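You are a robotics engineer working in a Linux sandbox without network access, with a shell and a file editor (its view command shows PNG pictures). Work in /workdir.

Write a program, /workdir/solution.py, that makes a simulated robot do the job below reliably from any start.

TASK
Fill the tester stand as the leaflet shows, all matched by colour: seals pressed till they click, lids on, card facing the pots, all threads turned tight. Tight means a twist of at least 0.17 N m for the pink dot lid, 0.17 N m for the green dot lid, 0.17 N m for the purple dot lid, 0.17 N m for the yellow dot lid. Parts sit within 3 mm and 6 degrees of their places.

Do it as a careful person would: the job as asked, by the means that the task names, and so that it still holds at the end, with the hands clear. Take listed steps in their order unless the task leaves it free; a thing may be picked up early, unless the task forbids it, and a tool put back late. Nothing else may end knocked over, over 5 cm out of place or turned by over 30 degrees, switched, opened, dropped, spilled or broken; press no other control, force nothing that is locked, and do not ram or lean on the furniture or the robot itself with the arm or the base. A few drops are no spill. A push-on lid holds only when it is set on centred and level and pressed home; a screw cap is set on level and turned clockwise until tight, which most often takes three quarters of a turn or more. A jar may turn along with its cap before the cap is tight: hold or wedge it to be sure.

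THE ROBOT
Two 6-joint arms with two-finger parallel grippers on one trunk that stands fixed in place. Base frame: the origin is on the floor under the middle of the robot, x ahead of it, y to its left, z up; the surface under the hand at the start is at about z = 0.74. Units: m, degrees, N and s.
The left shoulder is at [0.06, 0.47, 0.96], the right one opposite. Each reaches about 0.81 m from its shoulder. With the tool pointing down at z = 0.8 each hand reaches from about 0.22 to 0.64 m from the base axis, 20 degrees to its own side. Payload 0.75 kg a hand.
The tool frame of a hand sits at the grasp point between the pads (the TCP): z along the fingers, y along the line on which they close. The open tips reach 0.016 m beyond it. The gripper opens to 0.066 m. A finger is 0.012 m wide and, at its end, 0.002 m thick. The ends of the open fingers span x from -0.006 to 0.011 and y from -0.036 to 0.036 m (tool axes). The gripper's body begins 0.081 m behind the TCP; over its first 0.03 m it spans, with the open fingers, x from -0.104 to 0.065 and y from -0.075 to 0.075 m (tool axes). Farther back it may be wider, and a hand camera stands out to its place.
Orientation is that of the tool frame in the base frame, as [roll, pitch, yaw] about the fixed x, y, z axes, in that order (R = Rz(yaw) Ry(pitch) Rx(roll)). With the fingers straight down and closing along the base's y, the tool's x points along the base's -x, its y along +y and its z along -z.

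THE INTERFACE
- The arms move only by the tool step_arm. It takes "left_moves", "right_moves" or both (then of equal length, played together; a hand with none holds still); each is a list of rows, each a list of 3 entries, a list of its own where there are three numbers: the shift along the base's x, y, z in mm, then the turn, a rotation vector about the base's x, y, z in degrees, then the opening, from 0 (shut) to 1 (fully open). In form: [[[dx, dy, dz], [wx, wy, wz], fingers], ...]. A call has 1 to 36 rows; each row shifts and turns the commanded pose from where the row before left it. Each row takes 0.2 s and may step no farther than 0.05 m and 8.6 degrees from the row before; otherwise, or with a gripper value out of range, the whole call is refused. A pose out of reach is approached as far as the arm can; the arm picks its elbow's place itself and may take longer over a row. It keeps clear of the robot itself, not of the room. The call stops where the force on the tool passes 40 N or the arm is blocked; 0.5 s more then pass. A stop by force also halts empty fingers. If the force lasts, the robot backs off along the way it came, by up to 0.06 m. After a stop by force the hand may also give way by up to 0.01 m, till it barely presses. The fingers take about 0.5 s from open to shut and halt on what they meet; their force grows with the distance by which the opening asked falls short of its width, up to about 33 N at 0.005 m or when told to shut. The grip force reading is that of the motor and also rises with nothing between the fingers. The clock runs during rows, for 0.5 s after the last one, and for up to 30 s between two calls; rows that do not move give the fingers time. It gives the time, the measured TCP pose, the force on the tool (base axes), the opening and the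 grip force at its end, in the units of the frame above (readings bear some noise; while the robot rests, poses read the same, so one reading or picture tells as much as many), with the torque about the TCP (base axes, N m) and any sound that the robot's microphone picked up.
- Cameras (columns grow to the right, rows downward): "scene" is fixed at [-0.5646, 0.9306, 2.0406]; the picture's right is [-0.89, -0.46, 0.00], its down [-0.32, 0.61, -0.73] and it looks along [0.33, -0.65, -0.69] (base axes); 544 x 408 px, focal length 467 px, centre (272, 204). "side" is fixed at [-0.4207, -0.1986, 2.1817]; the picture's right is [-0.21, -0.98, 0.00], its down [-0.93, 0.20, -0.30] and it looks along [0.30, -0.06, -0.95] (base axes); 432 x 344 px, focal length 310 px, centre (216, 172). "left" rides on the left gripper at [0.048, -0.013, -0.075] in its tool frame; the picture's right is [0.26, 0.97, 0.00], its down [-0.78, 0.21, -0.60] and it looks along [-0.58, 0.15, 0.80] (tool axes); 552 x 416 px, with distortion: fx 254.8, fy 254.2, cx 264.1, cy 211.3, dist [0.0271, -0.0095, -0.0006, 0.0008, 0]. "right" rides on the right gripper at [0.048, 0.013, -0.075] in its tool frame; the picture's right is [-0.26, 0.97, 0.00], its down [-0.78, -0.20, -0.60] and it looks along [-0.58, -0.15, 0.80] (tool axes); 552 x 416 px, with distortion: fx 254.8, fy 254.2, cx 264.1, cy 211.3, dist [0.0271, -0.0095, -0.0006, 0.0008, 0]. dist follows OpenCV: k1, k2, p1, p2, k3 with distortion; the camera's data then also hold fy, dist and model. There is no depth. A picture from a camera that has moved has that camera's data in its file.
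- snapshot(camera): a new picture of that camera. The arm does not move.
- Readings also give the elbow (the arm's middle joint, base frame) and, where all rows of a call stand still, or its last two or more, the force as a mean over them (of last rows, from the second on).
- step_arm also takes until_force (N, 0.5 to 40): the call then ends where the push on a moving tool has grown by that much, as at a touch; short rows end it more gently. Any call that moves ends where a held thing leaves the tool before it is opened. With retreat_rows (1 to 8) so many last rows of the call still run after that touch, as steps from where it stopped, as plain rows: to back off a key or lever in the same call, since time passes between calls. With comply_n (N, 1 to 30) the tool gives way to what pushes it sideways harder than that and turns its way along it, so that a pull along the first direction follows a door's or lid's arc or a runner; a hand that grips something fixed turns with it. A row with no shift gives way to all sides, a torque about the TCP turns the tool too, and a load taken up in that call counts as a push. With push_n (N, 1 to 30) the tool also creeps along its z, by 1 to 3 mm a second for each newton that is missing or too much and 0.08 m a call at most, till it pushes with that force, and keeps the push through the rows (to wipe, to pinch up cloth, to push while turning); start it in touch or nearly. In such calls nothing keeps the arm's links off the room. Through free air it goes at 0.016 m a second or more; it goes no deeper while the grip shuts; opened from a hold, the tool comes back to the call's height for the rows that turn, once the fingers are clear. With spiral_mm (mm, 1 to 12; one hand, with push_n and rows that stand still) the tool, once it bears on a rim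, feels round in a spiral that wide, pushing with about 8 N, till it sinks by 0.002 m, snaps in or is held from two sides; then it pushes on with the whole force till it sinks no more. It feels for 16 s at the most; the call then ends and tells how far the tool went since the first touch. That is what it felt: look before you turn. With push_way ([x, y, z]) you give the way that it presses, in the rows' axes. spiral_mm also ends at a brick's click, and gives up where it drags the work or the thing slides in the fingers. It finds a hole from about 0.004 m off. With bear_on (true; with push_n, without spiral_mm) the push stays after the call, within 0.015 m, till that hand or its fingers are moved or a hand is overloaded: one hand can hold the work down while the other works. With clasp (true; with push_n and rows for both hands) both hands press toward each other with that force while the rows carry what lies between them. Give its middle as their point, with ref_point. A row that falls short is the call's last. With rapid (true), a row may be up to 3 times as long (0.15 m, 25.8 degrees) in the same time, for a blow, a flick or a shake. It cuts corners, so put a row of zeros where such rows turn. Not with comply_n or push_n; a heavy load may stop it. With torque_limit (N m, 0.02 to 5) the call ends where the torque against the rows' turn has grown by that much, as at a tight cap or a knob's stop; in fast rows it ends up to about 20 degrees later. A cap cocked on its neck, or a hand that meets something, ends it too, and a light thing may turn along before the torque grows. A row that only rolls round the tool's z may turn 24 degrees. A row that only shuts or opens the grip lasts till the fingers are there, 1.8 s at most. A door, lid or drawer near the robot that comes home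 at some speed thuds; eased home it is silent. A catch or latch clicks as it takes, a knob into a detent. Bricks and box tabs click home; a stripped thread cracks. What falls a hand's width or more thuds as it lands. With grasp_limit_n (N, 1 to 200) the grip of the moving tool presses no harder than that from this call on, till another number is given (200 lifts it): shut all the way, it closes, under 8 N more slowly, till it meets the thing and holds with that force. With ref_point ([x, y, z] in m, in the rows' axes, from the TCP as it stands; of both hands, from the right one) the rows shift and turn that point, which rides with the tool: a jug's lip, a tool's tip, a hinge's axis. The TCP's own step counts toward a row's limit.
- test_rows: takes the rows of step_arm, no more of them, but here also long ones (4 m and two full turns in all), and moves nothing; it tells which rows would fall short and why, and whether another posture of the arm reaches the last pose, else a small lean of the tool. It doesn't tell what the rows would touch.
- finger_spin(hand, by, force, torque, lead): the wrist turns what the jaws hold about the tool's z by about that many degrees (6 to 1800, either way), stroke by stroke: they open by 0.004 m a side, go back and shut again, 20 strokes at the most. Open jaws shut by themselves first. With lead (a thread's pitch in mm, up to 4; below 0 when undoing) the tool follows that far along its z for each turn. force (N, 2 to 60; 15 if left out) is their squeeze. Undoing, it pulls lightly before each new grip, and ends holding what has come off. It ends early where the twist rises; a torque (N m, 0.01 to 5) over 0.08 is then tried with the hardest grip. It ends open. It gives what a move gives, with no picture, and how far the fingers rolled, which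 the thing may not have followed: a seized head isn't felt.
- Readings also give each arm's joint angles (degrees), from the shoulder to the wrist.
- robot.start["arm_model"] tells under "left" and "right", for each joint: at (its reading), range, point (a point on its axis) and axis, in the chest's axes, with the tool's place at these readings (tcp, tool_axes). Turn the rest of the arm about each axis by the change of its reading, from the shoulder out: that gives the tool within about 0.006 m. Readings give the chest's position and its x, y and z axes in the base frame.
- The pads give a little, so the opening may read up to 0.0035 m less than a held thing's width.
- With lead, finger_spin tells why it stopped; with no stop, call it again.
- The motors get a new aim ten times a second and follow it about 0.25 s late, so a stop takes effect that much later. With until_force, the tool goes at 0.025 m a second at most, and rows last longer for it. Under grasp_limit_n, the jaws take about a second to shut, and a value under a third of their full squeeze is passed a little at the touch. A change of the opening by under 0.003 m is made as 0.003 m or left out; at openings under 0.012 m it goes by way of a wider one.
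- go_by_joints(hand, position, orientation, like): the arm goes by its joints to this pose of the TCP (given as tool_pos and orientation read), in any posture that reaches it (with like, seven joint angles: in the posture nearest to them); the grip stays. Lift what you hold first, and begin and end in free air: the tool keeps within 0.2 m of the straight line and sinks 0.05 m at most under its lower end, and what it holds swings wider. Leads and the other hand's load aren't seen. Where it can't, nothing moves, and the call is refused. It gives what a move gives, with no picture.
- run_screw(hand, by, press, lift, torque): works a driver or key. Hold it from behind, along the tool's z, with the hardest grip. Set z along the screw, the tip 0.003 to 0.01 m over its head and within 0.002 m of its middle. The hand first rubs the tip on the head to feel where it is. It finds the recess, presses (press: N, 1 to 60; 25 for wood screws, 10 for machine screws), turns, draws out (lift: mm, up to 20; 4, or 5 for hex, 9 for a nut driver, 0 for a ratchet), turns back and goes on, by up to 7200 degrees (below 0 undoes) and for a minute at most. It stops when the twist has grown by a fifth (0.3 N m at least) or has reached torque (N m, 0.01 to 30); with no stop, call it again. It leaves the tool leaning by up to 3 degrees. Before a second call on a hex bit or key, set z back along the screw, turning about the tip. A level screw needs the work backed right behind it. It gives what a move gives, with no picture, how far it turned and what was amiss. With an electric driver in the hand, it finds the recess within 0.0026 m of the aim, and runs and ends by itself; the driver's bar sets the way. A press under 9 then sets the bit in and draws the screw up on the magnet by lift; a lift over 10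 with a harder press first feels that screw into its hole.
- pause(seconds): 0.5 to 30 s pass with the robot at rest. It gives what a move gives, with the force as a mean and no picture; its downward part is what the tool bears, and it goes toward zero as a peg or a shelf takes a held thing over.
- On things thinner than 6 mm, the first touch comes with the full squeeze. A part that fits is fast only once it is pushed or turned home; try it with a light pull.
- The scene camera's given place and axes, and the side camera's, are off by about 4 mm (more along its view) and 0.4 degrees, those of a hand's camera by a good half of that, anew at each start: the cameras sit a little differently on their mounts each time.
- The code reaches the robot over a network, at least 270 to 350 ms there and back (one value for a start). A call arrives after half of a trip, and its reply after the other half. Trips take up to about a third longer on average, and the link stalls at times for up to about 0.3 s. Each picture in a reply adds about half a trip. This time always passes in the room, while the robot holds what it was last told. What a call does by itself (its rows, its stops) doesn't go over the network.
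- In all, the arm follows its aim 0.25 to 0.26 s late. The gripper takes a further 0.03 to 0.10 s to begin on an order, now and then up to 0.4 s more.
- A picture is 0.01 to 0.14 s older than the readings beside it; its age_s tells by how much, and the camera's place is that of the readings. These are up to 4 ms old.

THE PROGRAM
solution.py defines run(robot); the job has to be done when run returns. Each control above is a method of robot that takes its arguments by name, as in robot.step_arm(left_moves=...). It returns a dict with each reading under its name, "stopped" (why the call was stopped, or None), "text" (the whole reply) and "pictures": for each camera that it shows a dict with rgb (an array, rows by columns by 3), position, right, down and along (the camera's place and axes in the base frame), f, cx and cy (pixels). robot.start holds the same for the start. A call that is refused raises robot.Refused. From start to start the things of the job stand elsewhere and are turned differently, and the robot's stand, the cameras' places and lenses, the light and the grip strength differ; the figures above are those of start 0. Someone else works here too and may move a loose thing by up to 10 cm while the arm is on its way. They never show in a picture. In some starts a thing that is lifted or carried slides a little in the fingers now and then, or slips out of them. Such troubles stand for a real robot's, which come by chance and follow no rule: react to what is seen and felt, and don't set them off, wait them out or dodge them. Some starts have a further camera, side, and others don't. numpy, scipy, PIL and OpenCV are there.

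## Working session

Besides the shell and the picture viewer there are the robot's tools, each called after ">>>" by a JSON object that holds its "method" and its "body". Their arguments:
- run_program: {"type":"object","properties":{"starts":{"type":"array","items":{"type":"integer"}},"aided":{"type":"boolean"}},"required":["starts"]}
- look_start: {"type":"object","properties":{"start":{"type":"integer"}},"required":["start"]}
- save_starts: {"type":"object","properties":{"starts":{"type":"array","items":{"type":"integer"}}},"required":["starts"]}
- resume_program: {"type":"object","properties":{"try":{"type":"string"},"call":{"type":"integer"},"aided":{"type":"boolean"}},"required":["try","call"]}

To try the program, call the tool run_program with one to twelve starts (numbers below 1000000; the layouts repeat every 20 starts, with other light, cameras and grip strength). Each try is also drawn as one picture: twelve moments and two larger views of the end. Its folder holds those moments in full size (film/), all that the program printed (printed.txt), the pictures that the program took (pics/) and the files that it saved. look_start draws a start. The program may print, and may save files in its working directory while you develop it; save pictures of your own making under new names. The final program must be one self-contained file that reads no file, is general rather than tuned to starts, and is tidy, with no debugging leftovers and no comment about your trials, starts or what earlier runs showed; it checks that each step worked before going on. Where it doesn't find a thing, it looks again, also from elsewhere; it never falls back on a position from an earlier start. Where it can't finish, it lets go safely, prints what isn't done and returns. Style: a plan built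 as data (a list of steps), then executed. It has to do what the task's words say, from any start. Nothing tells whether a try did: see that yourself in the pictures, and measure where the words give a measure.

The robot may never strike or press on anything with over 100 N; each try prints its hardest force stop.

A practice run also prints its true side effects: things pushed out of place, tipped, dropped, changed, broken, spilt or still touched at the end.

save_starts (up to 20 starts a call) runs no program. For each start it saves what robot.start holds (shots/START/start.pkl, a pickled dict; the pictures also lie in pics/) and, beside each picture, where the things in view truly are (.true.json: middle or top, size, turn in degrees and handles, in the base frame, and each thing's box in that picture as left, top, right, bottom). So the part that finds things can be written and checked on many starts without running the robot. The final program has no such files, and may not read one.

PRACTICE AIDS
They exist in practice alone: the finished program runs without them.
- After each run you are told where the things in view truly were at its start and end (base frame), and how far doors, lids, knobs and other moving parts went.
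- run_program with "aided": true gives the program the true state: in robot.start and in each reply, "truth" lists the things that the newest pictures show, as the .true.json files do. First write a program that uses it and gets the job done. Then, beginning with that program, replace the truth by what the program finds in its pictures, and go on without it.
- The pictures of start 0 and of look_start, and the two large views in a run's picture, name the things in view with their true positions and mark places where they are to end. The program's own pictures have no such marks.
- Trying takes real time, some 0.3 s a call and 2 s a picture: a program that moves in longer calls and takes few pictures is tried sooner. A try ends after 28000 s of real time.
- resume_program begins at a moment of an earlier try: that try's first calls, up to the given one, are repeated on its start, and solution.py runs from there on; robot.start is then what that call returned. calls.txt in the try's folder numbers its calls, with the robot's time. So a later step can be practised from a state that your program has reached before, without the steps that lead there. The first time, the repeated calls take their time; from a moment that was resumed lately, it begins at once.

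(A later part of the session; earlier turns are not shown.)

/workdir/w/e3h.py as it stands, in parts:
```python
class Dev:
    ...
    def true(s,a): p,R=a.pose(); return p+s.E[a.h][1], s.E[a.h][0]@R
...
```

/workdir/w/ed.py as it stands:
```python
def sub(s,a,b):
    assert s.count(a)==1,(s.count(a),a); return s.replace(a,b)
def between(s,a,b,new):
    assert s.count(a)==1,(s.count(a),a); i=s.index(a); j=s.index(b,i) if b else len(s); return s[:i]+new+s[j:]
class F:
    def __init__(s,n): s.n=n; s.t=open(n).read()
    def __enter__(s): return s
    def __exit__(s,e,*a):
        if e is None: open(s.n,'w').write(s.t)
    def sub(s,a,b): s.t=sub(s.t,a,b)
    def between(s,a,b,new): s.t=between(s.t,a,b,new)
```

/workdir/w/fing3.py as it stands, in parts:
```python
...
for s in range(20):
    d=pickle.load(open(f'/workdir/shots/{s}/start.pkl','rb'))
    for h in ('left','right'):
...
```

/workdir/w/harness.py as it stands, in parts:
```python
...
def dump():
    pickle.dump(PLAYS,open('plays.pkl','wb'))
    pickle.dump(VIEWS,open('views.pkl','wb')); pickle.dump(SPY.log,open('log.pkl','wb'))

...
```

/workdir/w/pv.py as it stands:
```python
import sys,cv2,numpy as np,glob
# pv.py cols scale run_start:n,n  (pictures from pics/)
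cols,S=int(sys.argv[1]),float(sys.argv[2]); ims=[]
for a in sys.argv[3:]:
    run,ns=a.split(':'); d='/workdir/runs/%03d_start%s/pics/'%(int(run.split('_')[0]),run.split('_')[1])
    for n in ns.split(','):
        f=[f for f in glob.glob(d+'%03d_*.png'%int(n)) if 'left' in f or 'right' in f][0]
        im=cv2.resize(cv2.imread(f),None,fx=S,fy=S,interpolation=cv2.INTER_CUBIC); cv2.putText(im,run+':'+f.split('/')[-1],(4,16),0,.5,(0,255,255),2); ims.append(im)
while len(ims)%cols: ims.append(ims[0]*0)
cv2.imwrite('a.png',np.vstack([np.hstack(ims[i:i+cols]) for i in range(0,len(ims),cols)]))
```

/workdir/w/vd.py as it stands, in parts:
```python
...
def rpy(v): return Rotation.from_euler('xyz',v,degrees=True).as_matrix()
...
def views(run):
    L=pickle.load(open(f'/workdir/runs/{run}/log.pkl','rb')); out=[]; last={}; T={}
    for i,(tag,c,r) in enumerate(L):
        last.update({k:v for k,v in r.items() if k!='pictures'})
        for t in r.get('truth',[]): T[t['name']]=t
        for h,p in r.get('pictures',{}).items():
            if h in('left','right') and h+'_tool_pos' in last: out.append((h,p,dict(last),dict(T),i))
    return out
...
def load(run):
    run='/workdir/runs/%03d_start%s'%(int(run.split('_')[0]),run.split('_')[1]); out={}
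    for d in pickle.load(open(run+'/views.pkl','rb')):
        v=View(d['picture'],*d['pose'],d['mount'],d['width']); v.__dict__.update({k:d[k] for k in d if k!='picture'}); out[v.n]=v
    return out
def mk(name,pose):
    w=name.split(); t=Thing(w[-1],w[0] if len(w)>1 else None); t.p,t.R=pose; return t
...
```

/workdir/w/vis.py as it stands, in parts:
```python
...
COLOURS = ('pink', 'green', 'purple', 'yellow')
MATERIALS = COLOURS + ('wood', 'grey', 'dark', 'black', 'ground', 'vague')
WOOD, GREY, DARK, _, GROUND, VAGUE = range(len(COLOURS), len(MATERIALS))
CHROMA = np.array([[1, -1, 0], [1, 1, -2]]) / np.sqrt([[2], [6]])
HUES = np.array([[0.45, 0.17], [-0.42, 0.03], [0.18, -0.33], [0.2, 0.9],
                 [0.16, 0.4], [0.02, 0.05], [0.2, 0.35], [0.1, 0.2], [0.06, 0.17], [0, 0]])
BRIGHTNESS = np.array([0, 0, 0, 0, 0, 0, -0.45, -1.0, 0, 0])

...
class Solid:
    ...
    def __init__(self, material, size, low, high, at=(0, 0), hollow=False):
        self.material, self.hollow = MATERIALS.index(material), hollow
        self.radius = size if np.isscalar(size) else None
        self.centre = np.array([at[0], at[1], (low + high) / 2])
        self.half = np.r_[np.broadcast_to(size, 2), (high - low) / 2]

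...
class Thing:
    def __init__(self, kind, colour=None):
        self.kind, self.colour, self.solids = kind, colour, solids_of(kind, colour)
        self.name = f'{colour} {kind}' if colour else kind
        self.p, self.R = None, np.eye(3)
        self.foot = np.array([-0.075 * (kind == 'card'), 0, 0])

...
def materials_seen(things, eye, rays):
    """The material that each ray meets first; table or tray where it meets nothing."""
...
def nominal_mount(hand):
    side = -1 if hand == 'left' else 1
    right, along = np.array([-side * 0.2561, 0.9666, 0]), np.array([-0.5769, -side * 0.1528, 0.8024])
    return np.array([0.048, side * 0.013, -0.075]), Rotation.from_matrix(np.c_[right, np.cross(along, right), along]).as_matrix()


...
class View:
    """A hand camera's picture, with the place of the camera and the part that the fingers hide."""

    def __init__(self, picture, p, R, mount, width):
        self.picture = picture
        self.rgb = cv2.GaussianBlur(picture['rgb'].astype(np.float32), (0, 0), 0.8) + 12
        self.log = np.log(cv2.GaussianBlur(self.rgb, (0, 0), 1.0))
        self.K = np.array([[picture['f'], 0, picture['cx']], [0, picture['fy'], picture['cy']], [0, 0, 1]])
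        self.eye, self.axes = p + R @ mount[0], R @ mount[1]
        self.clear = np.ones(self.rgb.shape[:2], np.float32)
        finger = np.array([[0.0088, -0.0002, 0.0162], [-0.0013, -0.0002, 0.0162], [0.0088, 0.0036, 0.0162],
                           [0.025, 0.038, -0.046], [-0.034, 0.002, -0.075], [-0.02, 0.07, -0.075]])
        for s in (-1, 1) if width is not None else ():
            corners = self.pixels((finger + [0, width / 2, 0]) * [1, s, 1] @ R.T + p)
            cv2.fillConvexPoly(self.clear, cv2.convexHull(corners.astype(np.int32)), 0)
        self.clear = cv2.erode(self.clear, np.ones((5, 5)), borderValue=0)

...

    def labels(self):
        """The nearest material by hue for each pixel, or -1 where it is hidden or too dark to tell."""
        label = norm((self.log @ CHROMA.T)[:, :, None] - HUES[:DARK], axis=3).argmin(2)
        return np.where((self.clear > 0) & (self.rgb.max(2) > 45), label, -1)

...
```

```bash
cd /workdir/w; ls ../runs/029_start102/pics | grep png | tail -62 | tr '\n' ' '; echo; awk '{printf "%s:%s ", $1, substr($4,1,2)}' ../runs/029_start102/calls.txt | tail -c 900
```

```text
128_left.png 134_left.png 139_left.png 142_left.png 149_left.png 154_left.png 156_left.png 163_left.png 167_left.png 171_left.png 179_left.png 183_right.png 187_right.png 197_right.png 202_right.png 209_right.png 213_right.png 217_right.png 219_right.png 225_right.png 230_left.png 233_left.png 245_right.png 248_right.png 255_right.png 259_right.png 262_right.png 265_right.png 271_right.png 275_left.png 279_left.png 291_right.png 294_right.png 300_right.png 304_right.png 308_right.png 314_right.png 316_right.png 328_right.png 334_right.png 338_right.png 342_right.png 344_right.png 346_right.png 352_right.png 354_right.png 366_right.png 372_right.png 376_right.png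 380_right.png 386_right.png 390_left.png 393_left.png 422_left.png 436_left.png 446_left.png 455_left.png 466_left.png 476_left.png 487_left.png 497_left.png 508_left.png 
:st 338:st 339:st 340:st 341:st 342:sn 343:st 344:st 345:st 346:sn 347:st 348:st 349:sn 350:st 351:st 352:st 353:st 354:st 355:st 356:st 357:st 358:st 359:st 360:st 361:st 362:st 363:st 364:st 365:st 366:st 367:st 368:st 369:st 370:st 371:st 372:st 373:st 374:st 375:st 376:sn 377:st 378:st 379:st 380:st 381:st 382:st 383:st 384:st 385:st 386:st 387:st 388:st 389:sn 390:st 391:st 392:st 393:st 394:st 395:st 396:st 397:st 398:sn 399:st 400:st 401:st 402:st 403:st 404:st 405:st 406:st 407:sn 408:st 409:st 410:st 411:st 412:st 413:st 414:st 415:st 416:st 417:sn 418:st 419:st 420:st 421:st 422:st 423:st 424:st 425:st 426:st 427:sn 428:st 429:st 430:st 431:st 432:st 433:st 434:st 435:st 436:st 437:sn 438:st 439:st 440:st 441:st 442:st 443:st 444:st 445:st 446:st 447:sn 448:st 449:st 450:st 451:st 452:st 453:st 454:st 455:st 456:st 457:sn 458:st 459:st 460:st 461:st 462:st 463:st 464:st 465:st 
```

```bash
cd /workdir/w; python pv.py 3 0.8 29_102:187,197,202,209,380,386,390,393,422,436,446,455
```

```text
(no output)
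```

View /workdir/w/a.png

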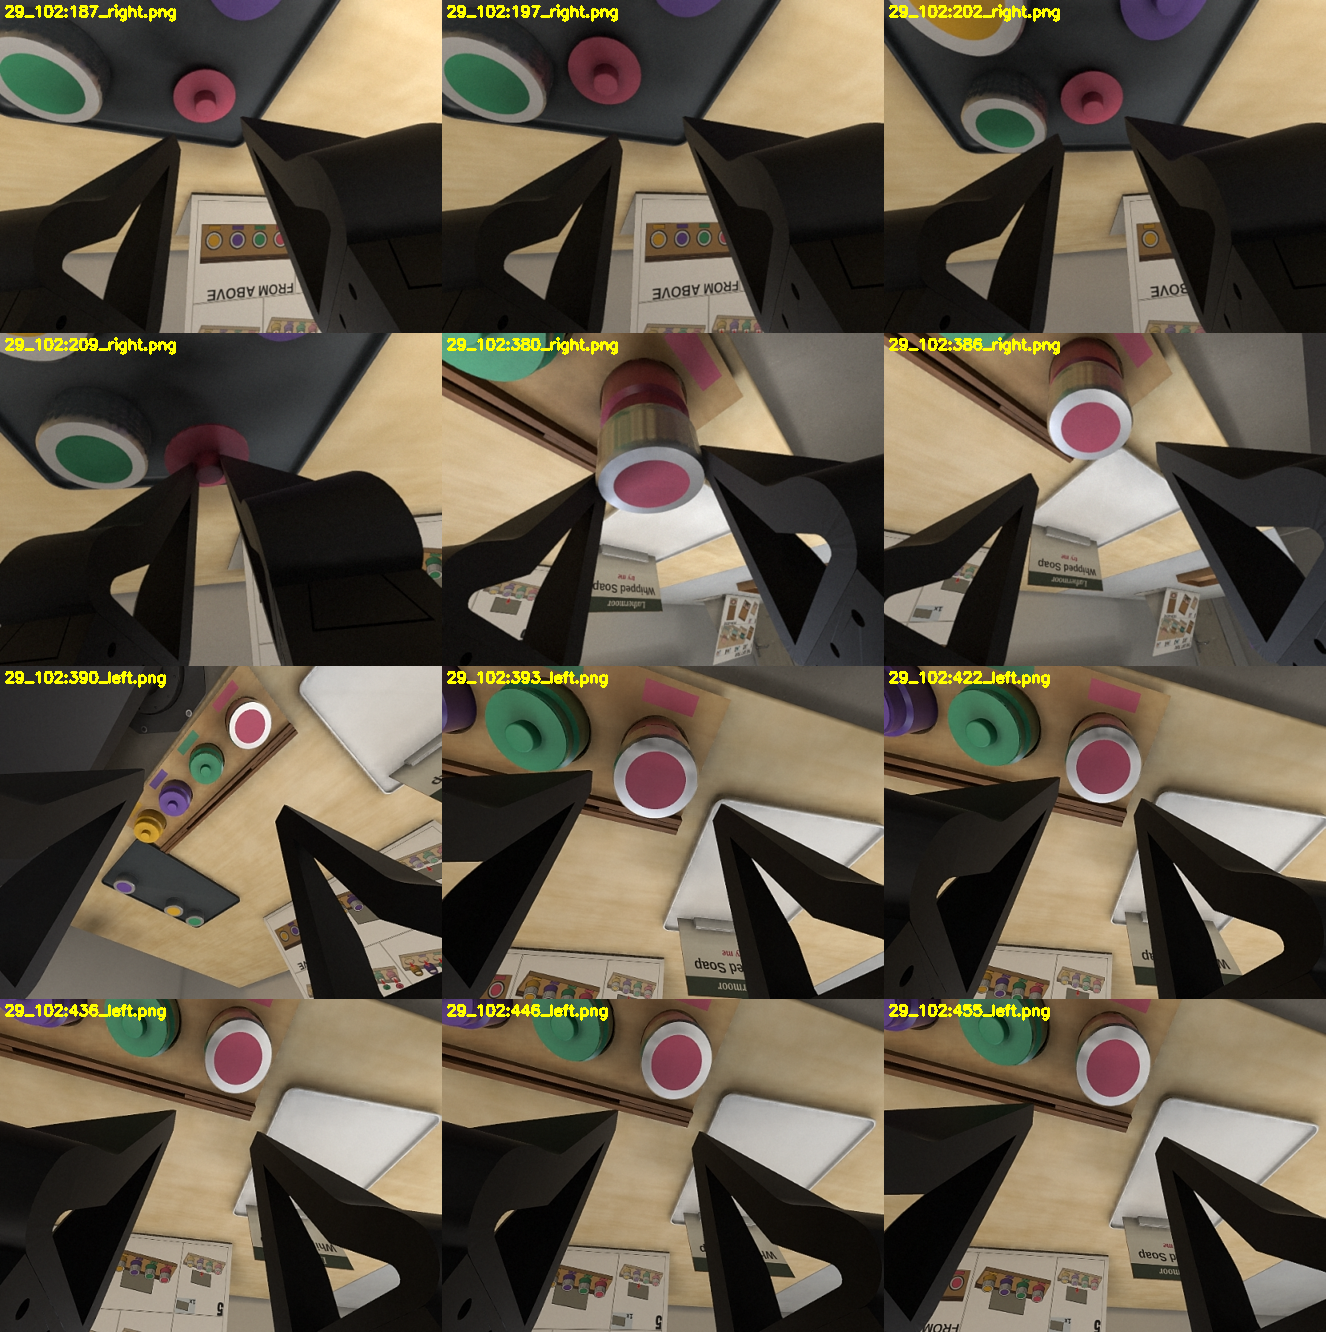

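```bash
cd /workdir/runs/029_start102; for n in 393 422 436 446 455 466; do python -c "
import json; d=json.load(open('pics/${n}_left.json')); print($n, d['position'], d['along'])"; done; sed -n 381,430p calls.txt | awk '{printf "%s:%s:%s ", $1,$2, substr($4,1,2)}'; echo; grep -n "===== .* screw_on pink" -A12 ../030_start102/trace.txt | cut -c1-150; python -c "
import json,glob
for f in sorted(glob.glob('/workdir/runs/030_start102/pics/2[0-9][0-9]_left.json'))[:8]: print(f[-14:], json.load(open(f))['position'])"
```

```text
393 [0.2392, 0.121, 0.9217] [0.6168, 0.1672, -0.7692]
422 [0.2414, 0.1222, 0.9355] [0.6142, 0.142, -0.7763]
436 [0.2444, 0.1082, 0.9673] [0.6994, 0.1539, -0.6979]
446 [0.2495, 0.1054, 0.9565] [0.6734, 0.1904, -0.7144]
455 [0.2471, 0.1088, 0.9464] [0.6762, 0.1957, -0.7102]
466 [0.244, 0.1063, 0.9521] [0.6879, 0.1761, -0.7041]
381:569.8:st 382:571.6:st 383:573.5:st 384:575.3:st 385:577.1:st 386:579.6:st 387:581.0:st 388:584.9:st 389:585.3:sn 390:588.0:st 391:590.7:st 392:591.8:st 393:593.0:st 394:594.6:st 395:600.7:st 396:602.4:st 397:606.1:st 398:606.5:sn 399:609.1:st 400:611.6:st 401:612.6:st 402:613.9:st 403:615.3:st 404:621.3:st 405:622.8:st 406:626.4:st 407:626.7:sn 408:629.7:st 409:632.1:st 410:634.2:st 411:635.5:st 412:637.5:st 413:638.6:st 414:640.4:st 415:644.1:st 416:646.0:st 417:646.3:sn 418:649.2:st 419:651.9:st 420:654.3:st 421:655.6:st 422:657.6:st 423:658.7:st 424:660.6:st 425:664.4:st 426:666.2:st 427:666.5:sn 428:669.5:st 429:672.1:st 430:674.6:st 
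158:[198 293s] ===== 9 screw_on pink
159-[198 293s] find stand left
160-[202 302s]   l see stand [0.96] d[1.3,4.3,-1.7] tilt0.7 err[-0.1,1.0,-1.7] yaw0.1
161-[202 302s] approach left stand
162-[205 307s]   l see stand [0.84] d[-4.6,-3.1,1.8] tilt0.4 err[-3.6,-5.1,1.8] yaw-1.5
163-[205 307s]   q [-56.  19. 107.   4.  54. -59.] left lean[-3.   0.8 -0.1] roll0.2 rise0.5
164-[209 314s]   settled off [0.3,0.8,-0.0]
165-[216 327s]   z 0.8085
166-[221 337s]   settled off [-0.2,-0.4,-0.1]
167-[228 350s]   z 0.8090
168-[230 354s] approach left stand
169-[232 356s]   l see stand [0.9] d[0.9,0.3,-1.5] tilt0.8 err[-2.2,-4.1,-1.5] yaw-1.3
170-[232 356s]   q [-57.  18. 105.   4.  56. -57.] left lean[-3.8  0.8 -0.1] roll0.2 rise1.2
/237_left.json [0.2245, 0.1383, 1.0794]
/240_left.json [0.2393, 0.1289, 0.9217]
/270_left.json [0.2395, 0.1266, 0.9337]
/284_left.json [0.2382, 0.1239, 0.9316]
```

```bash
cd /workdir/runs; grep -h ">>" */trace.txt | sed -E 's/^\[[^]]*\] +>> //; s/[0-9.]+/N/g; s/(left|right)/H/g' | cut -c1-210 | sort | uniq -c | sort -rn | head -20; sed -n 372,392p 029_start102/calls.txt | awk '{printf "%s:%s:%s ", $1,$2, substr($4,1,2)}'
```

```text
     91 heard: snap
     23 stopped in row N (H hand): the torque grew by the amount asked; the commanded pose is now the measured one
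     23 stopped in row N (H hand): the force on the tool passed its limit at N N (the readings are from after the stop); the commanded pose is now the measured one
     10 stopped in row N (H hand): the held thing H the tool; the commanded pose is now the measured one
372:555.5:st 373:556.8:st 374:559.6:st 375:562.1:st 376:562.4:sn 377:564.7:st 378:565.9:st 379:567.0:st 380:568.2:st 381:569.8:st 382:571.6:st 383:573.5:st 384:575.3:st 385:577.1:st 386:579.6:st 387:581.0:st 388:584.9:st 389:585.3:sn 390:588.0:st 391:590.7:st 392:591.8:st 
```

```bash
cd /workdir/w; cat > ../solution.py <<'E'
def run(robot):
    s=robot.start
    print(s['text'][-900:]); print({k:v for k,v in s.items() if k in('stopped','heard')}, list(s))
    r=robot.step_arm(left_moves=[[[0,0,0],[0,0,0],0.58]]*3); print(r['left_tool_pos'],r['left_wrist_force'])
E
```

```text
(no output)
```

>>> {"method": "resume_program", "body": {"try": "runs/029_start102", "call": 386}}

```text
start 102: the program ran to its end; ended at 581 s after 1 calls; force stops 0; side effects: none; picture: runs/031_start102/film.png
truly, at the start (base frame, m): tester stand middle [0.453, -0.019, 0.754], turned -17.0 degrees; pink pot middle [0.44, 0.351, 0.765], turned -87.0 degrees; green pot middle [0.356, 0.346, 0.765], turned -87.0 degrees; purple pot middle [0.445, 0.267, 0.765], turned -87.0 degrees; yellow pot middle [0.361, 0.262, 0.765], turned -87.0 degrees; header card middle [0.515, 0.313, 0.794], turned -87.0 degrees; pink seal middle [0.535, -0.188, 0.752], turned 90.0 degrees; pink dot lid middle [0.397, -0.272, 0.756], turned 90.0 degrees; green seal middle [0.328, -0.188, 0.752], turned 90.0 degrees; green dot lid middle [0.535, -0.272, 0.756], turned 90.0 degrees; purple seal middle [0.466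, -0.188, 0.752], turned 90.0 degrees; purple dot lid middle [0.328, -0.272, 0.756], turned 90.0 degrees; yellow seal middle [0.397, -0.188, 0.752], turned 90.0 degrees; yellow dot lid middle [0.466, -0.272, 0.756], turned 90.0 degrees; lid tray middle [0.432, -0.23, 0.745], turned -90.0 degrees; pot tray middle [0.426, 0.308, 0.75], turned -87.0 degrees
truly, at the end (base frame, m): tester stand middle [0.292, 0.029, 0.754], turned -92.0 degrees; pink pot middle [0.287, 0.139, 0.773], turned 132.0 degrees; green pot middle [0.285, 0.065, 0.773], turned -66.0 degrees; purple pot middle [0.283, -0.009, 0.773], turned -66.0 degrees; yellow pot middle [0.281, -0.083, 0.773], turned -83.0 degrees; header card middle [0.515, 0.313, 0.794], turned -87.0 degrees; pink seal middle [0.287, 0.139, 0.796], turned -26.0 degrees; pink dot lid middle [0.287, 0.139, 0.796], turned -172.0 degrees; green seal middle [0.285, 0.065, 0.796], turned 43.0 degrees; green dot lid middle [0.535, -0.272, 0.756], turned 90.0 degrees; purple seal middle [0.283, -0.009, 0.796], turned 49.0 degrees; purple dot lid middle [0.328, -0.272, 0.756], turned 90.0 degrees; yellow seal middle [0.281, -0.083, 0.796], turned 50.0 degrees; yellow dot lid middle [0.466, -0.272, 0.756], turned 90.0 degrees; pot tray middle [0.426, 0.308, 0.75], turned -87.0 degrees; lid tray middle [0.432, -0.23, 0.745], turned -90.0 degrees
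truly, parts that move: microwave door turns from 0 (shut) to 100 (open) degrees: 0 at the start, 0 to 0 on the way, 0 at the end
time_s: 579.6
left_tool_pos: [0.2865, 0.1428, 0.825]
left_orientation: [-179.4, 3.4, 77.1]
left_wrist_force: [-2.6, 2.3, -1.0]
left_torque: [0.0, -0.05, 0.0]
left_gripper_width: 0.0385
left_finger_force: 0.0
left_joint angles: [53.8, 21.0, 0.0, 109.4, 3.9, 47.9, -51.8]
left_elbow: [0.1559, 0.3391, 1.2191]
right_tool_pos: [0.3319, -0.4706, 0.9814]
right_orientation: [178.8, -0.5, -174.8]
right_wrist_force: [-0.2, 0.3, 0.1]
right_torque: [0.01, -0.01, -0.01]
right_gripper_width: 0.0658
right_finger_force: 0.1
right_joint angles: [-1.0, -13.8, 0.0, 120.2, 1.2, 74.3, -6.5]
right_elbow: [0.0461, -0.4702, 1.266]
left joints allow a turn about the tool's z of: [120.0, -220.0]
chest position: [0.0, 0.0, 0.9601]
chest axes: [[1.0, 0.0, 0.0], [0.0, 1.0, 0.0], [0.0, 0.0, 1.0]]
{'stopped': None} ['stopped', 'text', 'time_s', 'left_tool_pos', 'left_orientation', 'left_wrist_force', 'left_torque', 'left_gripper_width', 'left_finger_force', 'left_joint angles', 'left_elbow', 'right_tool_pos', 'right_orientation', 'right_wrist_force', 'right_torque', 'right_gripper_width', 'right_finger_force', 'right_joint angles', 'right_elbow', "left joints allow a turn about the tool's z of", 'chest position', 'chest axes', 'pictures', 'arm_model']
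[0.2867, 0.1427, 0.8252] [-3.1, 1.6, -0.9]
```

>>> {"method": "save_starts", "body": {"starts": [105,107,200,201,202,203,204,205,206,207,208,209,210,211,212,213,214,215,216,217]}}

```text
shots/105: start.pkl, pics/000_scene.true.json, pics/000_right.true.json, pics/000_left.true.json, pics/000_side.true.json
shots/107: start.pkl, pics/000_scene.true.json, pics/000_right.true.json, pics/000_left.true.json, pics/000_side.true.json
shots/200: start.pkl, pics/000_scene.true.json, pics/000_right.true.json, pics/000_left.true.json, pics/000_side.true.json
shots/201: start.pkl, pics/000_scene.true.json, pics/000_right.true.json, pics/000_left.true.json, pics/000_side.true.json
shots/202: start.pkl, pics/000_scene.true.json, pics/000_right.true.json, pics/000_left.true.json, pics/000_side.true.json
shots/203: start.pkl, pics/000_scene.true.json, pics/000_right.true.json, pics/000_left.true.json, pics/000_side.true.json
shots/204: start.pkl, pics/000_scene.true.json, pics/000_right.true.json, pics/000_left.true.json, pics/000_side.true.json
shots/205: start.pkl, pics/000_scene.true.json, pics/000_right.true.json, pics/000_left.true.json, pics/000_side.true.json
shots/206: start.pkl, pics/000_scene.true.json, pics/000_right.true.json, pics/000_left.true.json, pics/000_side.true.json
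shots/207: start.pkl, pics/000_scene.true.json, pics/000_right.true.json, pics/000_left.true.json, pics/000_side.true.json
shots/208: start.pkl, pics/000_scene.true.json, pics/000_right.true.json, pics/000_left.true.json, pics/000_side.true.json
shots/209: start.pkl, pics/000_scene.true.json, pics/000_right.true.json, pics/000_left.true.json, pics/000_side.true.json
shots/210: start.pkl, pics/000_scene.true.json, pics/000_right.true.json, pics/000_left.true.json, pics/000_side.true.json
shots/211: start.pkl, pics/000_scene.true.json, pics/000_right.true.json, pics/000_left.true.json, pics/000_side.true.json
shots/212: start.pkl, pics/000_scene.true.json, pics/000_right.true.json, pics/000_left.true.json, pics/000_side.true.json
shots/213: start.pkl, pics/000_scene.true.json, pics/000_right.true.json, pics/000_left.true.json, pics/000_side.true.json
shots/214: start.pkl, pics/000_scene.true.json, pics/000_right.true.json, pics/000_left.true.json, pics/000_side.true.json
shots/215: start.pkl, pics/000_scene.true.json, pics/000_right.true.json, pics/000_left.true.json, pics/000_side.true.json
shots/216: start.pkl, pics/000_scene.true.json, pics/000_right.true.json, pics/000_left.true.json, pics/000_side.true.json
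shots/217: start.pkl, pics/000_scene.true.json, pics/000_right.true.json, pics/000_left.true.json, pics/000_side.true.json
```

>>> {"method": "save_starts", "body": {"starts": [220,221,222,223,224,225,226,227,228,229,230,231,232,233,234,235,236,237,238,239]}}

```text
shots/220: start.pkl, pics/000_scene.true.json, pics/000_right.true.json, pics/000_left.true.json, pics/000_side.true.json
shots/221: start.pkl, pics/000_scene.true.json, pics/000_right.true.json, pics/000_left.true.json, pics/000_side.true.json
shots/222: start.pkl, pics/000_scene.true.json, pics/000_right.true.json, pics/000_left.true.json, pics/000_side.true.json
shots/223: start.pkl, pics/000_scene.true.json, pics/000_right.true.json, pics/000_left.true.json, pics/000_side.true.json
shots/224: start.pkl, pics/000_scene.true.json, pics/000_right.true.json, pics/000_left.true.json, pics/000_side.true.json
shots/225: start.pkl, pics/000_scene.true.json, pics/000_right.true.json, pics/000_left.true.json, pics/000_side.true.json
shots/226: start.pkl, pics/000_scene.true.json, pics/000_right.true.json, pics/000_left.true.json, pics/000_side.true.json
shots/227: start.pkl, pics/000_scene.true.json, pics/000_right.true.json, pics/000_left.true.json, pics/000_side.true.json
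shots/228: start.pkl, pics/000_scene.true.json, pics/000_right.true.json, pics/000_left.true.json, pics/000_side.true.json
shots/229: start.pkl, pics/000_scene.true.json, pics/000_right.true.json, pics/000_left.true.json, pics/000_side.true.json
shots/230: start.pkl, pics/000_scene.true.json, pics/000_right.true.json, pics/000_left.true.json, pics/000_side.true.json
shots/231: start.pkl, pics/000_scene.true.json, pics/000_right.true.json, pics/000_left.true.json, pics/000_side.true.json
shots/232: start.pkl, pics/000_scene.true.json, pics/000_right.true.json, pics/000_left.true.json, pics/000_side.true.json
shots/233: start.pkl, pics/000_scene.true.json, pics/000_right.true.json, pics/000_left.true.json, pics/000_side.true.json
shots/234: start.pkl, pics/000_scene.true.json, pics/000_right.true.json, pics/000_left.true.json, pics/000_side.true.json
shots/235: start.pkl, pics/000_scene.true.json, pics/000_right.true.json, pics/000_left.true.json, pics/000_side.true.json
shots/236: start.pkl, pics/000_scene.true.json, pics/000_right.true.json, pics/000_left.true.json, pics/000_side.true.json
shots/237: start.pkl, pics/000_scene.true.json, pics/000_right.true.json, pics/000_left.true.json, pics/000_side.true.json
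shots/238: start.pkl, pics/000_scene.true.json, pics/000_right.true.json, pics/000_left.true.json, pics/000_side.true.json
shots/239: start.pkl, pics/000_scene.true.json, pics/000_right.true.json, pics/000_left.true.json, pics/000_side.true.json
```

```bash
cd /workdir; ls shots | tr '\n' ' '; ls shots/107 shots/107/pics; python -c "
import json; d=json.load(open('shots/107/pics/000_right.true.json')); print(str(d)[:900])"; cat w/truth.py
```

```text
0 1 10 105 107 11 12 13 14 15 16 17 18 19 2 200 201 202 203 204 205 206 207 208 209 210 211 212 213 214 215 216 217 220 221 222 223 224 225 226 227 228 229 230 231 232 233 234 235 236 237 238 239 3 4 5 6 7 8 9 shots/107:
pics
start.pkl

shots/107/pics:
000_left.json
000_left.png
000_left.true.json
000_right.json
000_right.png
000_right.true.json
000_scene.json
000_scene.png
000_scene.true.json
000_side.json
000_side.png
000_side.true.json
{'time_s': 0.0, 'things': [{'name': 'tester stand', 'centre': [0.515, -0.027, 0.754], 'size': [0.3, 0.11, 0.028], 'yaw': 180.0, 'tilt': 0, 'foot_top_z': [0.74, 0.768], 'box': [380, 44, 510, 263]}, {'name': 'pink pot', 'centre': [0.487, 0.262, 0.765], 'size': [0.049, 0.049, 0.042], 'yaw': -90.0, 'tilt': 0, 'foot_top_z': [0.744, 0.786]}, {'name': 'green pot', 'centre': [0.403, 0.261, 0.765], 'size': [0.049, 0.049, 0.042], 'yaw': -90.0, 'tilt': 0, 'foot_top_z': [0.744, 0.786]}, {'name': 'purple pot', 'centre': [0.487, 0.178, 0.765], 'size': [0.049, 0.049, 0.042], 'yaw': -90.0, 'tilt': 0, 'foot_top_z': [0.744, 0.786]}, {'name': 'yellow pot', 'centre': [0.403, 0.177, 0.765], 'size': [0.049, 0.049, 0.042], 'yaw': -90.0, 'tilt': 0, 'foot_top_z': [0.744, 0.786]}, {'name': 'header card', 'centre': [0.561, 0.22, 0.794], 'size': [0.15, 0.002, 0.1], 'yaw': -90.0, 'tilt': 3, 'foot_top_z': [0.744, 0.8
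import json, glob, pickle, numpy as np
def truth(s):
    T={}
    for f in glob.glob(f'/workdir/shots/{s}/pics/*.true.json'):
        for t in json.load(open(f))['things']: T[t['name']]=t
    return T
```

```bash
cd /workdir/w; cat > hue.py <<'E'
from vd import *
import json,os
rows=[]
for s in sorted(map(int,os.listdir('/workdir/shots'))):
    S=pickle.load(open(f'/workdir/shots/{s}/start.pkl','rb'))
    for h in('left','right'):
        pic=S['pictures'][h]; p=np.array(S[h+'_tool_pos']); R=rpy(S[h+'_orientation']); v=View(pic,p,R,nominal_mount(h),0.066)
        c=v.log@CHROMA.T; b=v.log.mean(2)
        bright=(v.clear>0)&(b>np.percentile(b[v.clear>0],75)-.3)&(v.rgb.max(2)<262)
        w=np.percentile(c[...,1][bright],60); wood=bright&(abs(c[...,1]-w)<.06); tab=np.median(c[wood],0)
        o={'table':np.r_[tab,np.exp(np.median(b[wood]))]}
        for t in json.load(open(f'/workdir/shots/{s}/pics/000_{h}.true.json'))['things']:
            col=t['name'].split()[0]
            if col in COLOURS and 'box' in t:
                l,tp,r,bt=t['box']; 
                if min(r-l,bt-tp)<14: continue
                m=np.zeros(b.shape,bool); m[max(tp,0):bt,max(l,0):r]=1; m&=(v.clear>0)&(v.rgb.max(2)>45)
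                if m.sum()<.9*(r-l)*(bt-tp): continue
                hue=HUES[COLOURS.index(col)]-HUES[WOOD]*(col=='yellow'); k=c[m]@hue; sel=k>np.percentile(k,85)
                o[t['name']]=np.r_[np.median(c[m][sel],0),np.exp(np.median(b[m][sel]))]
        rows.append((s,h,o))
pickle.dump(rows,open('hue.pkl','wb'))
T=np.array([o['table'] for s,h,o in rows]); print('table',np.percentile(T,[0,5,50,95,100],axis=0).T.round(2).tolist())
for n in sorted({k for s,h,o in rows for k in o}-{'table'}):
    A=np.array([np.r_[o[n],o['table']] for s,h,o in rows if n in o])
    print('%-15s'%n,len(A),'abs',np.percentile(A[:,:2],[0,50,100],axis=0).T.round(2).tolist(),'rel',np.percentile(A[:,:2]-A[:,3:5],[0,50,100],axis=0).T.round(2).tolist())
for s,h,o in rows:
    if s in(105,107): print(s,h,{k:v.round(2).tolist() for k,v in o.items() if 'yel' in k or k=='table'})
E
python hue.py
```

```text
table [[-0.02, 0.03, 0.07, 0.11, 0.14], [0.12, 0.15, 0.23, 0.3, 0.33], [132.52, 140.93, 175.16, 211.64, 218.23]]
green dot lid   60 abs [[-0.53, -0.47, -0.38], [-0.14, -0.04, 0.06]] rel [[-0.57, -0.54, -0.5], [-0.29, -0.27, -0.26]]
green pot       43 abs [[-0.42, -0.36, -0.27], [-0.08, 0.01, 0.15]] rel [[-0.49, -0.44, -0.38], [-0.25, -0.21, -0.16]]
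green seal      50 abs [[-0.53, -0.43, 0.0], [-0.13, -0.03, 0.16]] rel [[-0.59, -0.49, -0.05], [-0.29, -0.26, -0.07]]
pink dot lid    59 abs [[0.11, 0.49, 0.54], [0.02, 0.12, 0.38]] rel [[0.06, 0.42, 0.44], [-0.14, -0.12, 0.14]]
pink pot        8 abs [[0.44, 0.47, 0.51], [0.09, 0.16, 0.2]] rel [[0.37, 0.39, 0.44], [-0.08, -0.07, -0.05]]
pink seal       49 abs [[0.42, 0.53, 0.6], [0.03, 0.13, 0.22]] rel [[0.38, 0.45, 0.49], [-0.13, -0.1, -0.09]]
purple dot lid  44 abs [[-0.07, 0.17, 0.25], [-0.47, -0.36, -0.03]] rel [[-0.12, 0.11, 0.17], [-0.62, -0.6, -0.25]]
purple pot      22 abs [[0.06, 0.15, 0.21], [-0.36, -0.27, -0.21]] rel [[0.07, 0.09, 0.12], [-0.54, -0.49, -0.44]]
purple seal     58 abs [[-0.01, 0.18, 0.27], [-0.47, -0.37, 0.03]] rel [[-0.06, 0.11, 0.17], [-0.64, -0.6, -0.18]]
yellow dot lid  62 abs [[0.08, 0.15, 0.23], [0.25, 0.83, 0.95]] rel [[0.02, 0.08, 0.11], [0.05, 0.61, 0.67]]
yellow pot      51 abs [[0.07, 0.17, 0.24], [0.53, 0.71, 0.85]] rel [[0.08, 0.1, 0.13], [0.38, 0.47, 0.63]]
yellow seal     68 abs [[0.07, 0.16, 0.22], [0.23, 0.79, 1.03]] rel [[0.01, 0.09, 0.11], [0.02, 0.56, 0.78]]
105 left {'table': [-0.02, 0.12, 215.92], 'yellow pot': [0.07, 0.53, 113.29]}
105 right {'table': [0.04, 0.17, 139.52], 'yellow seal': [0.13, 0.66, 119.95], 'yellow dot lid': [0.12, 0.75, 123.99]}
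107 left {'table': [0.04, 0.14, 182.73], 'yellow pot': [0.14, 0.56, 93.8]}
107 right {'table': [0.03, 0.13, 174.37], 'yellow seal': [0.12, 0.7, 120.14], 'yellow dot lid': [0.11, 0.71, 147.52]}
```

```bash
cd /workdir/w; cat > _e.py <<'E'
from ed import *
with F('vis.py') as f:
    f.sub('''    def __init__(self, picture, p, R, mount, width):''','''    def __init__(self, picture, p, R, mount, width, cast=np.zeros(3)):''')
    f.sub('''np.log(cv2.GaussianBlur(self.rgb, (0, 0), 1.0))''','''np.float32(np.log(cv2.GaussianBlur(self.rgb, (0, 0), 1.0)) - cast)''')
    f.sub('''    def labels(self):''','''    def colour_cast(self):
        """How far the colours are off, judged by the table, which is the largest bright surface."""
        hues, brightness = self.log @ CHROMA.T, self.log.mean(2)
        usable = (self.clear > 0) & (self.picture['rgb'].max(2) < 250)
        hues = hues[usable & (brightness > np.percentile(brightness[usable], 75) - 0.3)]
        return (np.median(hues[np.abs(hues[:, 1] - np.percentile(hues[:, 1], 60)) < 0.06], axis=0) - TABLE_HUE) @ CHROMA

    def labels(self):''')
    f.sub("BRIGHTNESS = ","TABLE_HUE = np.array([0.07, 0.23])\nBRIGHTNESS = ")
E
python _e.py; cat > hue2.py <<'E'
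from vd import *
import os,collections
D=collections.defaultdict(list)
for d in sorted(glob.glob('/workdir/runs/0[23][058]_*/views.pkl')):
    if '020_' in d: continue
    V=pickle.load(open(d,'rb')); cast={}; cs=collections.defaultdict(list)
    for x in V[:60]:
        v=View(x['picture'],*x['pose'],x['mount'],x['width'])
        if x['n']<45: cs[x['hand']].append((v.colour_cast()@CHROMA.T)[1])
        c=cast.setdefault(x['hand'],v.colour_cast())
        if not x['fits'] or x['pose'][0][2]<0.95: continue
        v=View(x['picture'],*x['pose'],x['mount'],x['width'],c); name,st,en,body,eye=x['fits'][-1]; v.eye,v.axes=eye
        names={n for f in x['fits'] for n in f[3]}; T={n:mk(n,p) for n,p in en.items()}
        uv=np.stack(np.meshgrid(np.arange(0,552,2),np.arange(0,416,2)),-1).reshape(-1,2)
        rays=np.c_[cv2.undistortPoints(np.float64(uv[:,None]),v.K,np.float64(v.picture['dist']))[:,0],np.ones(len(uv))]@v.axes.T
        H_=(v.log@CHROMA.T)[::2,::2]; ok=(v.clear[::2,::2]>0)&(v.rgb.max(2)[::2,::2]>45)
        for n in names:
            if n not in T or not(n=='stand' or 'yellow' in n): continue
            m=materials_seen([T[n]],v.eye,rays).reshape(208,276)
            for mat in ('yellow','wood','dark'):
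                k=cv2.erode(np.uint8(m==MATERIALS.index(mat)),np.ones((3,3)))*ok>0
                if k.sum()>8 and (mat=='yellow' or n=='stand'): D[n,mat].append(np.r_[np.percentile(H_[k][:,1],[10,50,90]),np.median(H_[k][:,0])])
    print(d[14:26],{h:np.round(np.array(c)*100).astype(int).tolist() for h,c in cs.items()})
for k,A in D.items(): print(k,len(A),[np.percentile(np.array(A)[:,i],[2,50,98]).round(2).tolist() for i in range(4)])
E
python hue2.py
```

```text
025_start11/ {'left': [4, 4, 3, 2, -13, -18, -1], 'right': [2, 1, 2, 1, 2, 2, 2, 2, 2, 17, 15]}
025_start12/ {'left': [5, 6, 6, 4, 4, 4], 'right': [7, 7, 8, 6, 8, 7, 18]}
025_start13/ {'left': [2, 2, 2, 1, 1, 0, 15, 14], 'right': [5, 5, 6, 5, 6, 6, 6]}
025_start14/ {'left': [-4, -2, -3, -5, -5, -17], 'right': [-2, -3, -1, -4, -2, 12, -3]}
025_start15/ {'left': [-3, -2, -3, -3, -2, -1, 9, 8, -3], 'right': [-4, -4, -4, -5, -4]}
025_start16/ {'left': [-3, -2, -3, -3, -2, -2, -2, -1, -2, -1, 6], 'right': [-1, -1, -1, -2, -2]}
025_start2/v {'left': [-5, -5, -5, -5, -5, -5, -5, -5, -5, -5], 'right': [-3, -4, -3, -4, -3, 7]}
025_start4/v {'left': [3, 4, 2, 2, 3, 3], 'right': [-1, 0, -1, -1, -1, -1, 13, -1]}
025_start5/v {'left': [2, 3, 2, 2, 3, 3, 14, 13], 'right': [1, 1, 2, 0, 0, 0, 0]}
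025_start6/v {'left': [2, 3, 1, 2, 4, 4, 14, 13], 'right': [5, 5, 6, 4, 3]}
025_start8/v {'left': [1, 2, 1, 1, 0, -2, 15, 14], 'right': [1, 2, 1, 0, -1, -1, -1]}
025_start9/v {'left': [0, 1, 0, 0, 2, 2, 3, 0, 6], 'right': [0, 1, 0, -1, -1]}
028_start16/ {'left': [-3, -2, -3, -3, -2, -2, -2, -1, -2, -2, -3, 6], 'right': [-1, -1, -1, -2, -2, -2, -2]}
028_start18/ {'left': [-1, 0, -1, -2, -4, -4, 1], 'right': [3, 2, 5, 3, 6, 15, 3]}
028_start19/ {'left': [0, 1, 0, -1, -2, -2, 0, 0, 0], 'right': [5, 4, 6, 4, 6, 6, 6]}
030_start102 {'left': [4, 4, 3, 1, 1, 1], 'right': [3, 2, 5, 3, 6, 6, 5, 11]}
030_start106 {'left': [-4, -5, -4, -5, -6, -6, -5, -6, -6, -6, -4, 9], 'right': [1, 0, 2, 1, 4]}
030_start109 {'left': [1, 2, 1, 2, 3, 3, 1, 4, 2], 'right': [1, 2, 1, 0, 0]}
('stand', 'yellow') 102 [[0.57, 0.72, 0.86], [0.59, 0.75, 0.88], [0.61, 0.76, 0.9], [0.11, 0.14, 0.16]]
('stand', 'wood') 168 [[0.0, 0.31, 0.34], [0.3, 0.35, 0.38], [0.35, 0.39, 0.44], [0.12, 0.13, 0.14]]
('stand', 'dark') 168 [[0.28, 0.34, 0.4], [0.33, 0.37, 0.44], [0.39, 0.45, 0.53], [0.19, 0.2, 0.23]]
('yellow pot', 'yellow') 32 [[0.39, 0.54, 0.72], [0.57, 0.69, 0.9], [0.7, 0.83, 1.12], [0.14, 0.15, 0.19]]
('yellow seal', 'yellow') 18 [[0.62, 0.7, 0.79], [0.67, 0.75, 0.83], [0.71, 0.81, 0.94], [0.14, 0.15, 0.16]]
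('yellow lid', 'yellow') 18 [[0.64, 0.75, 0.82], [0.71, 0.8, 0.88], [0.73, 0.82, 0.92], [0.14, 0.15, 0.16]]
```

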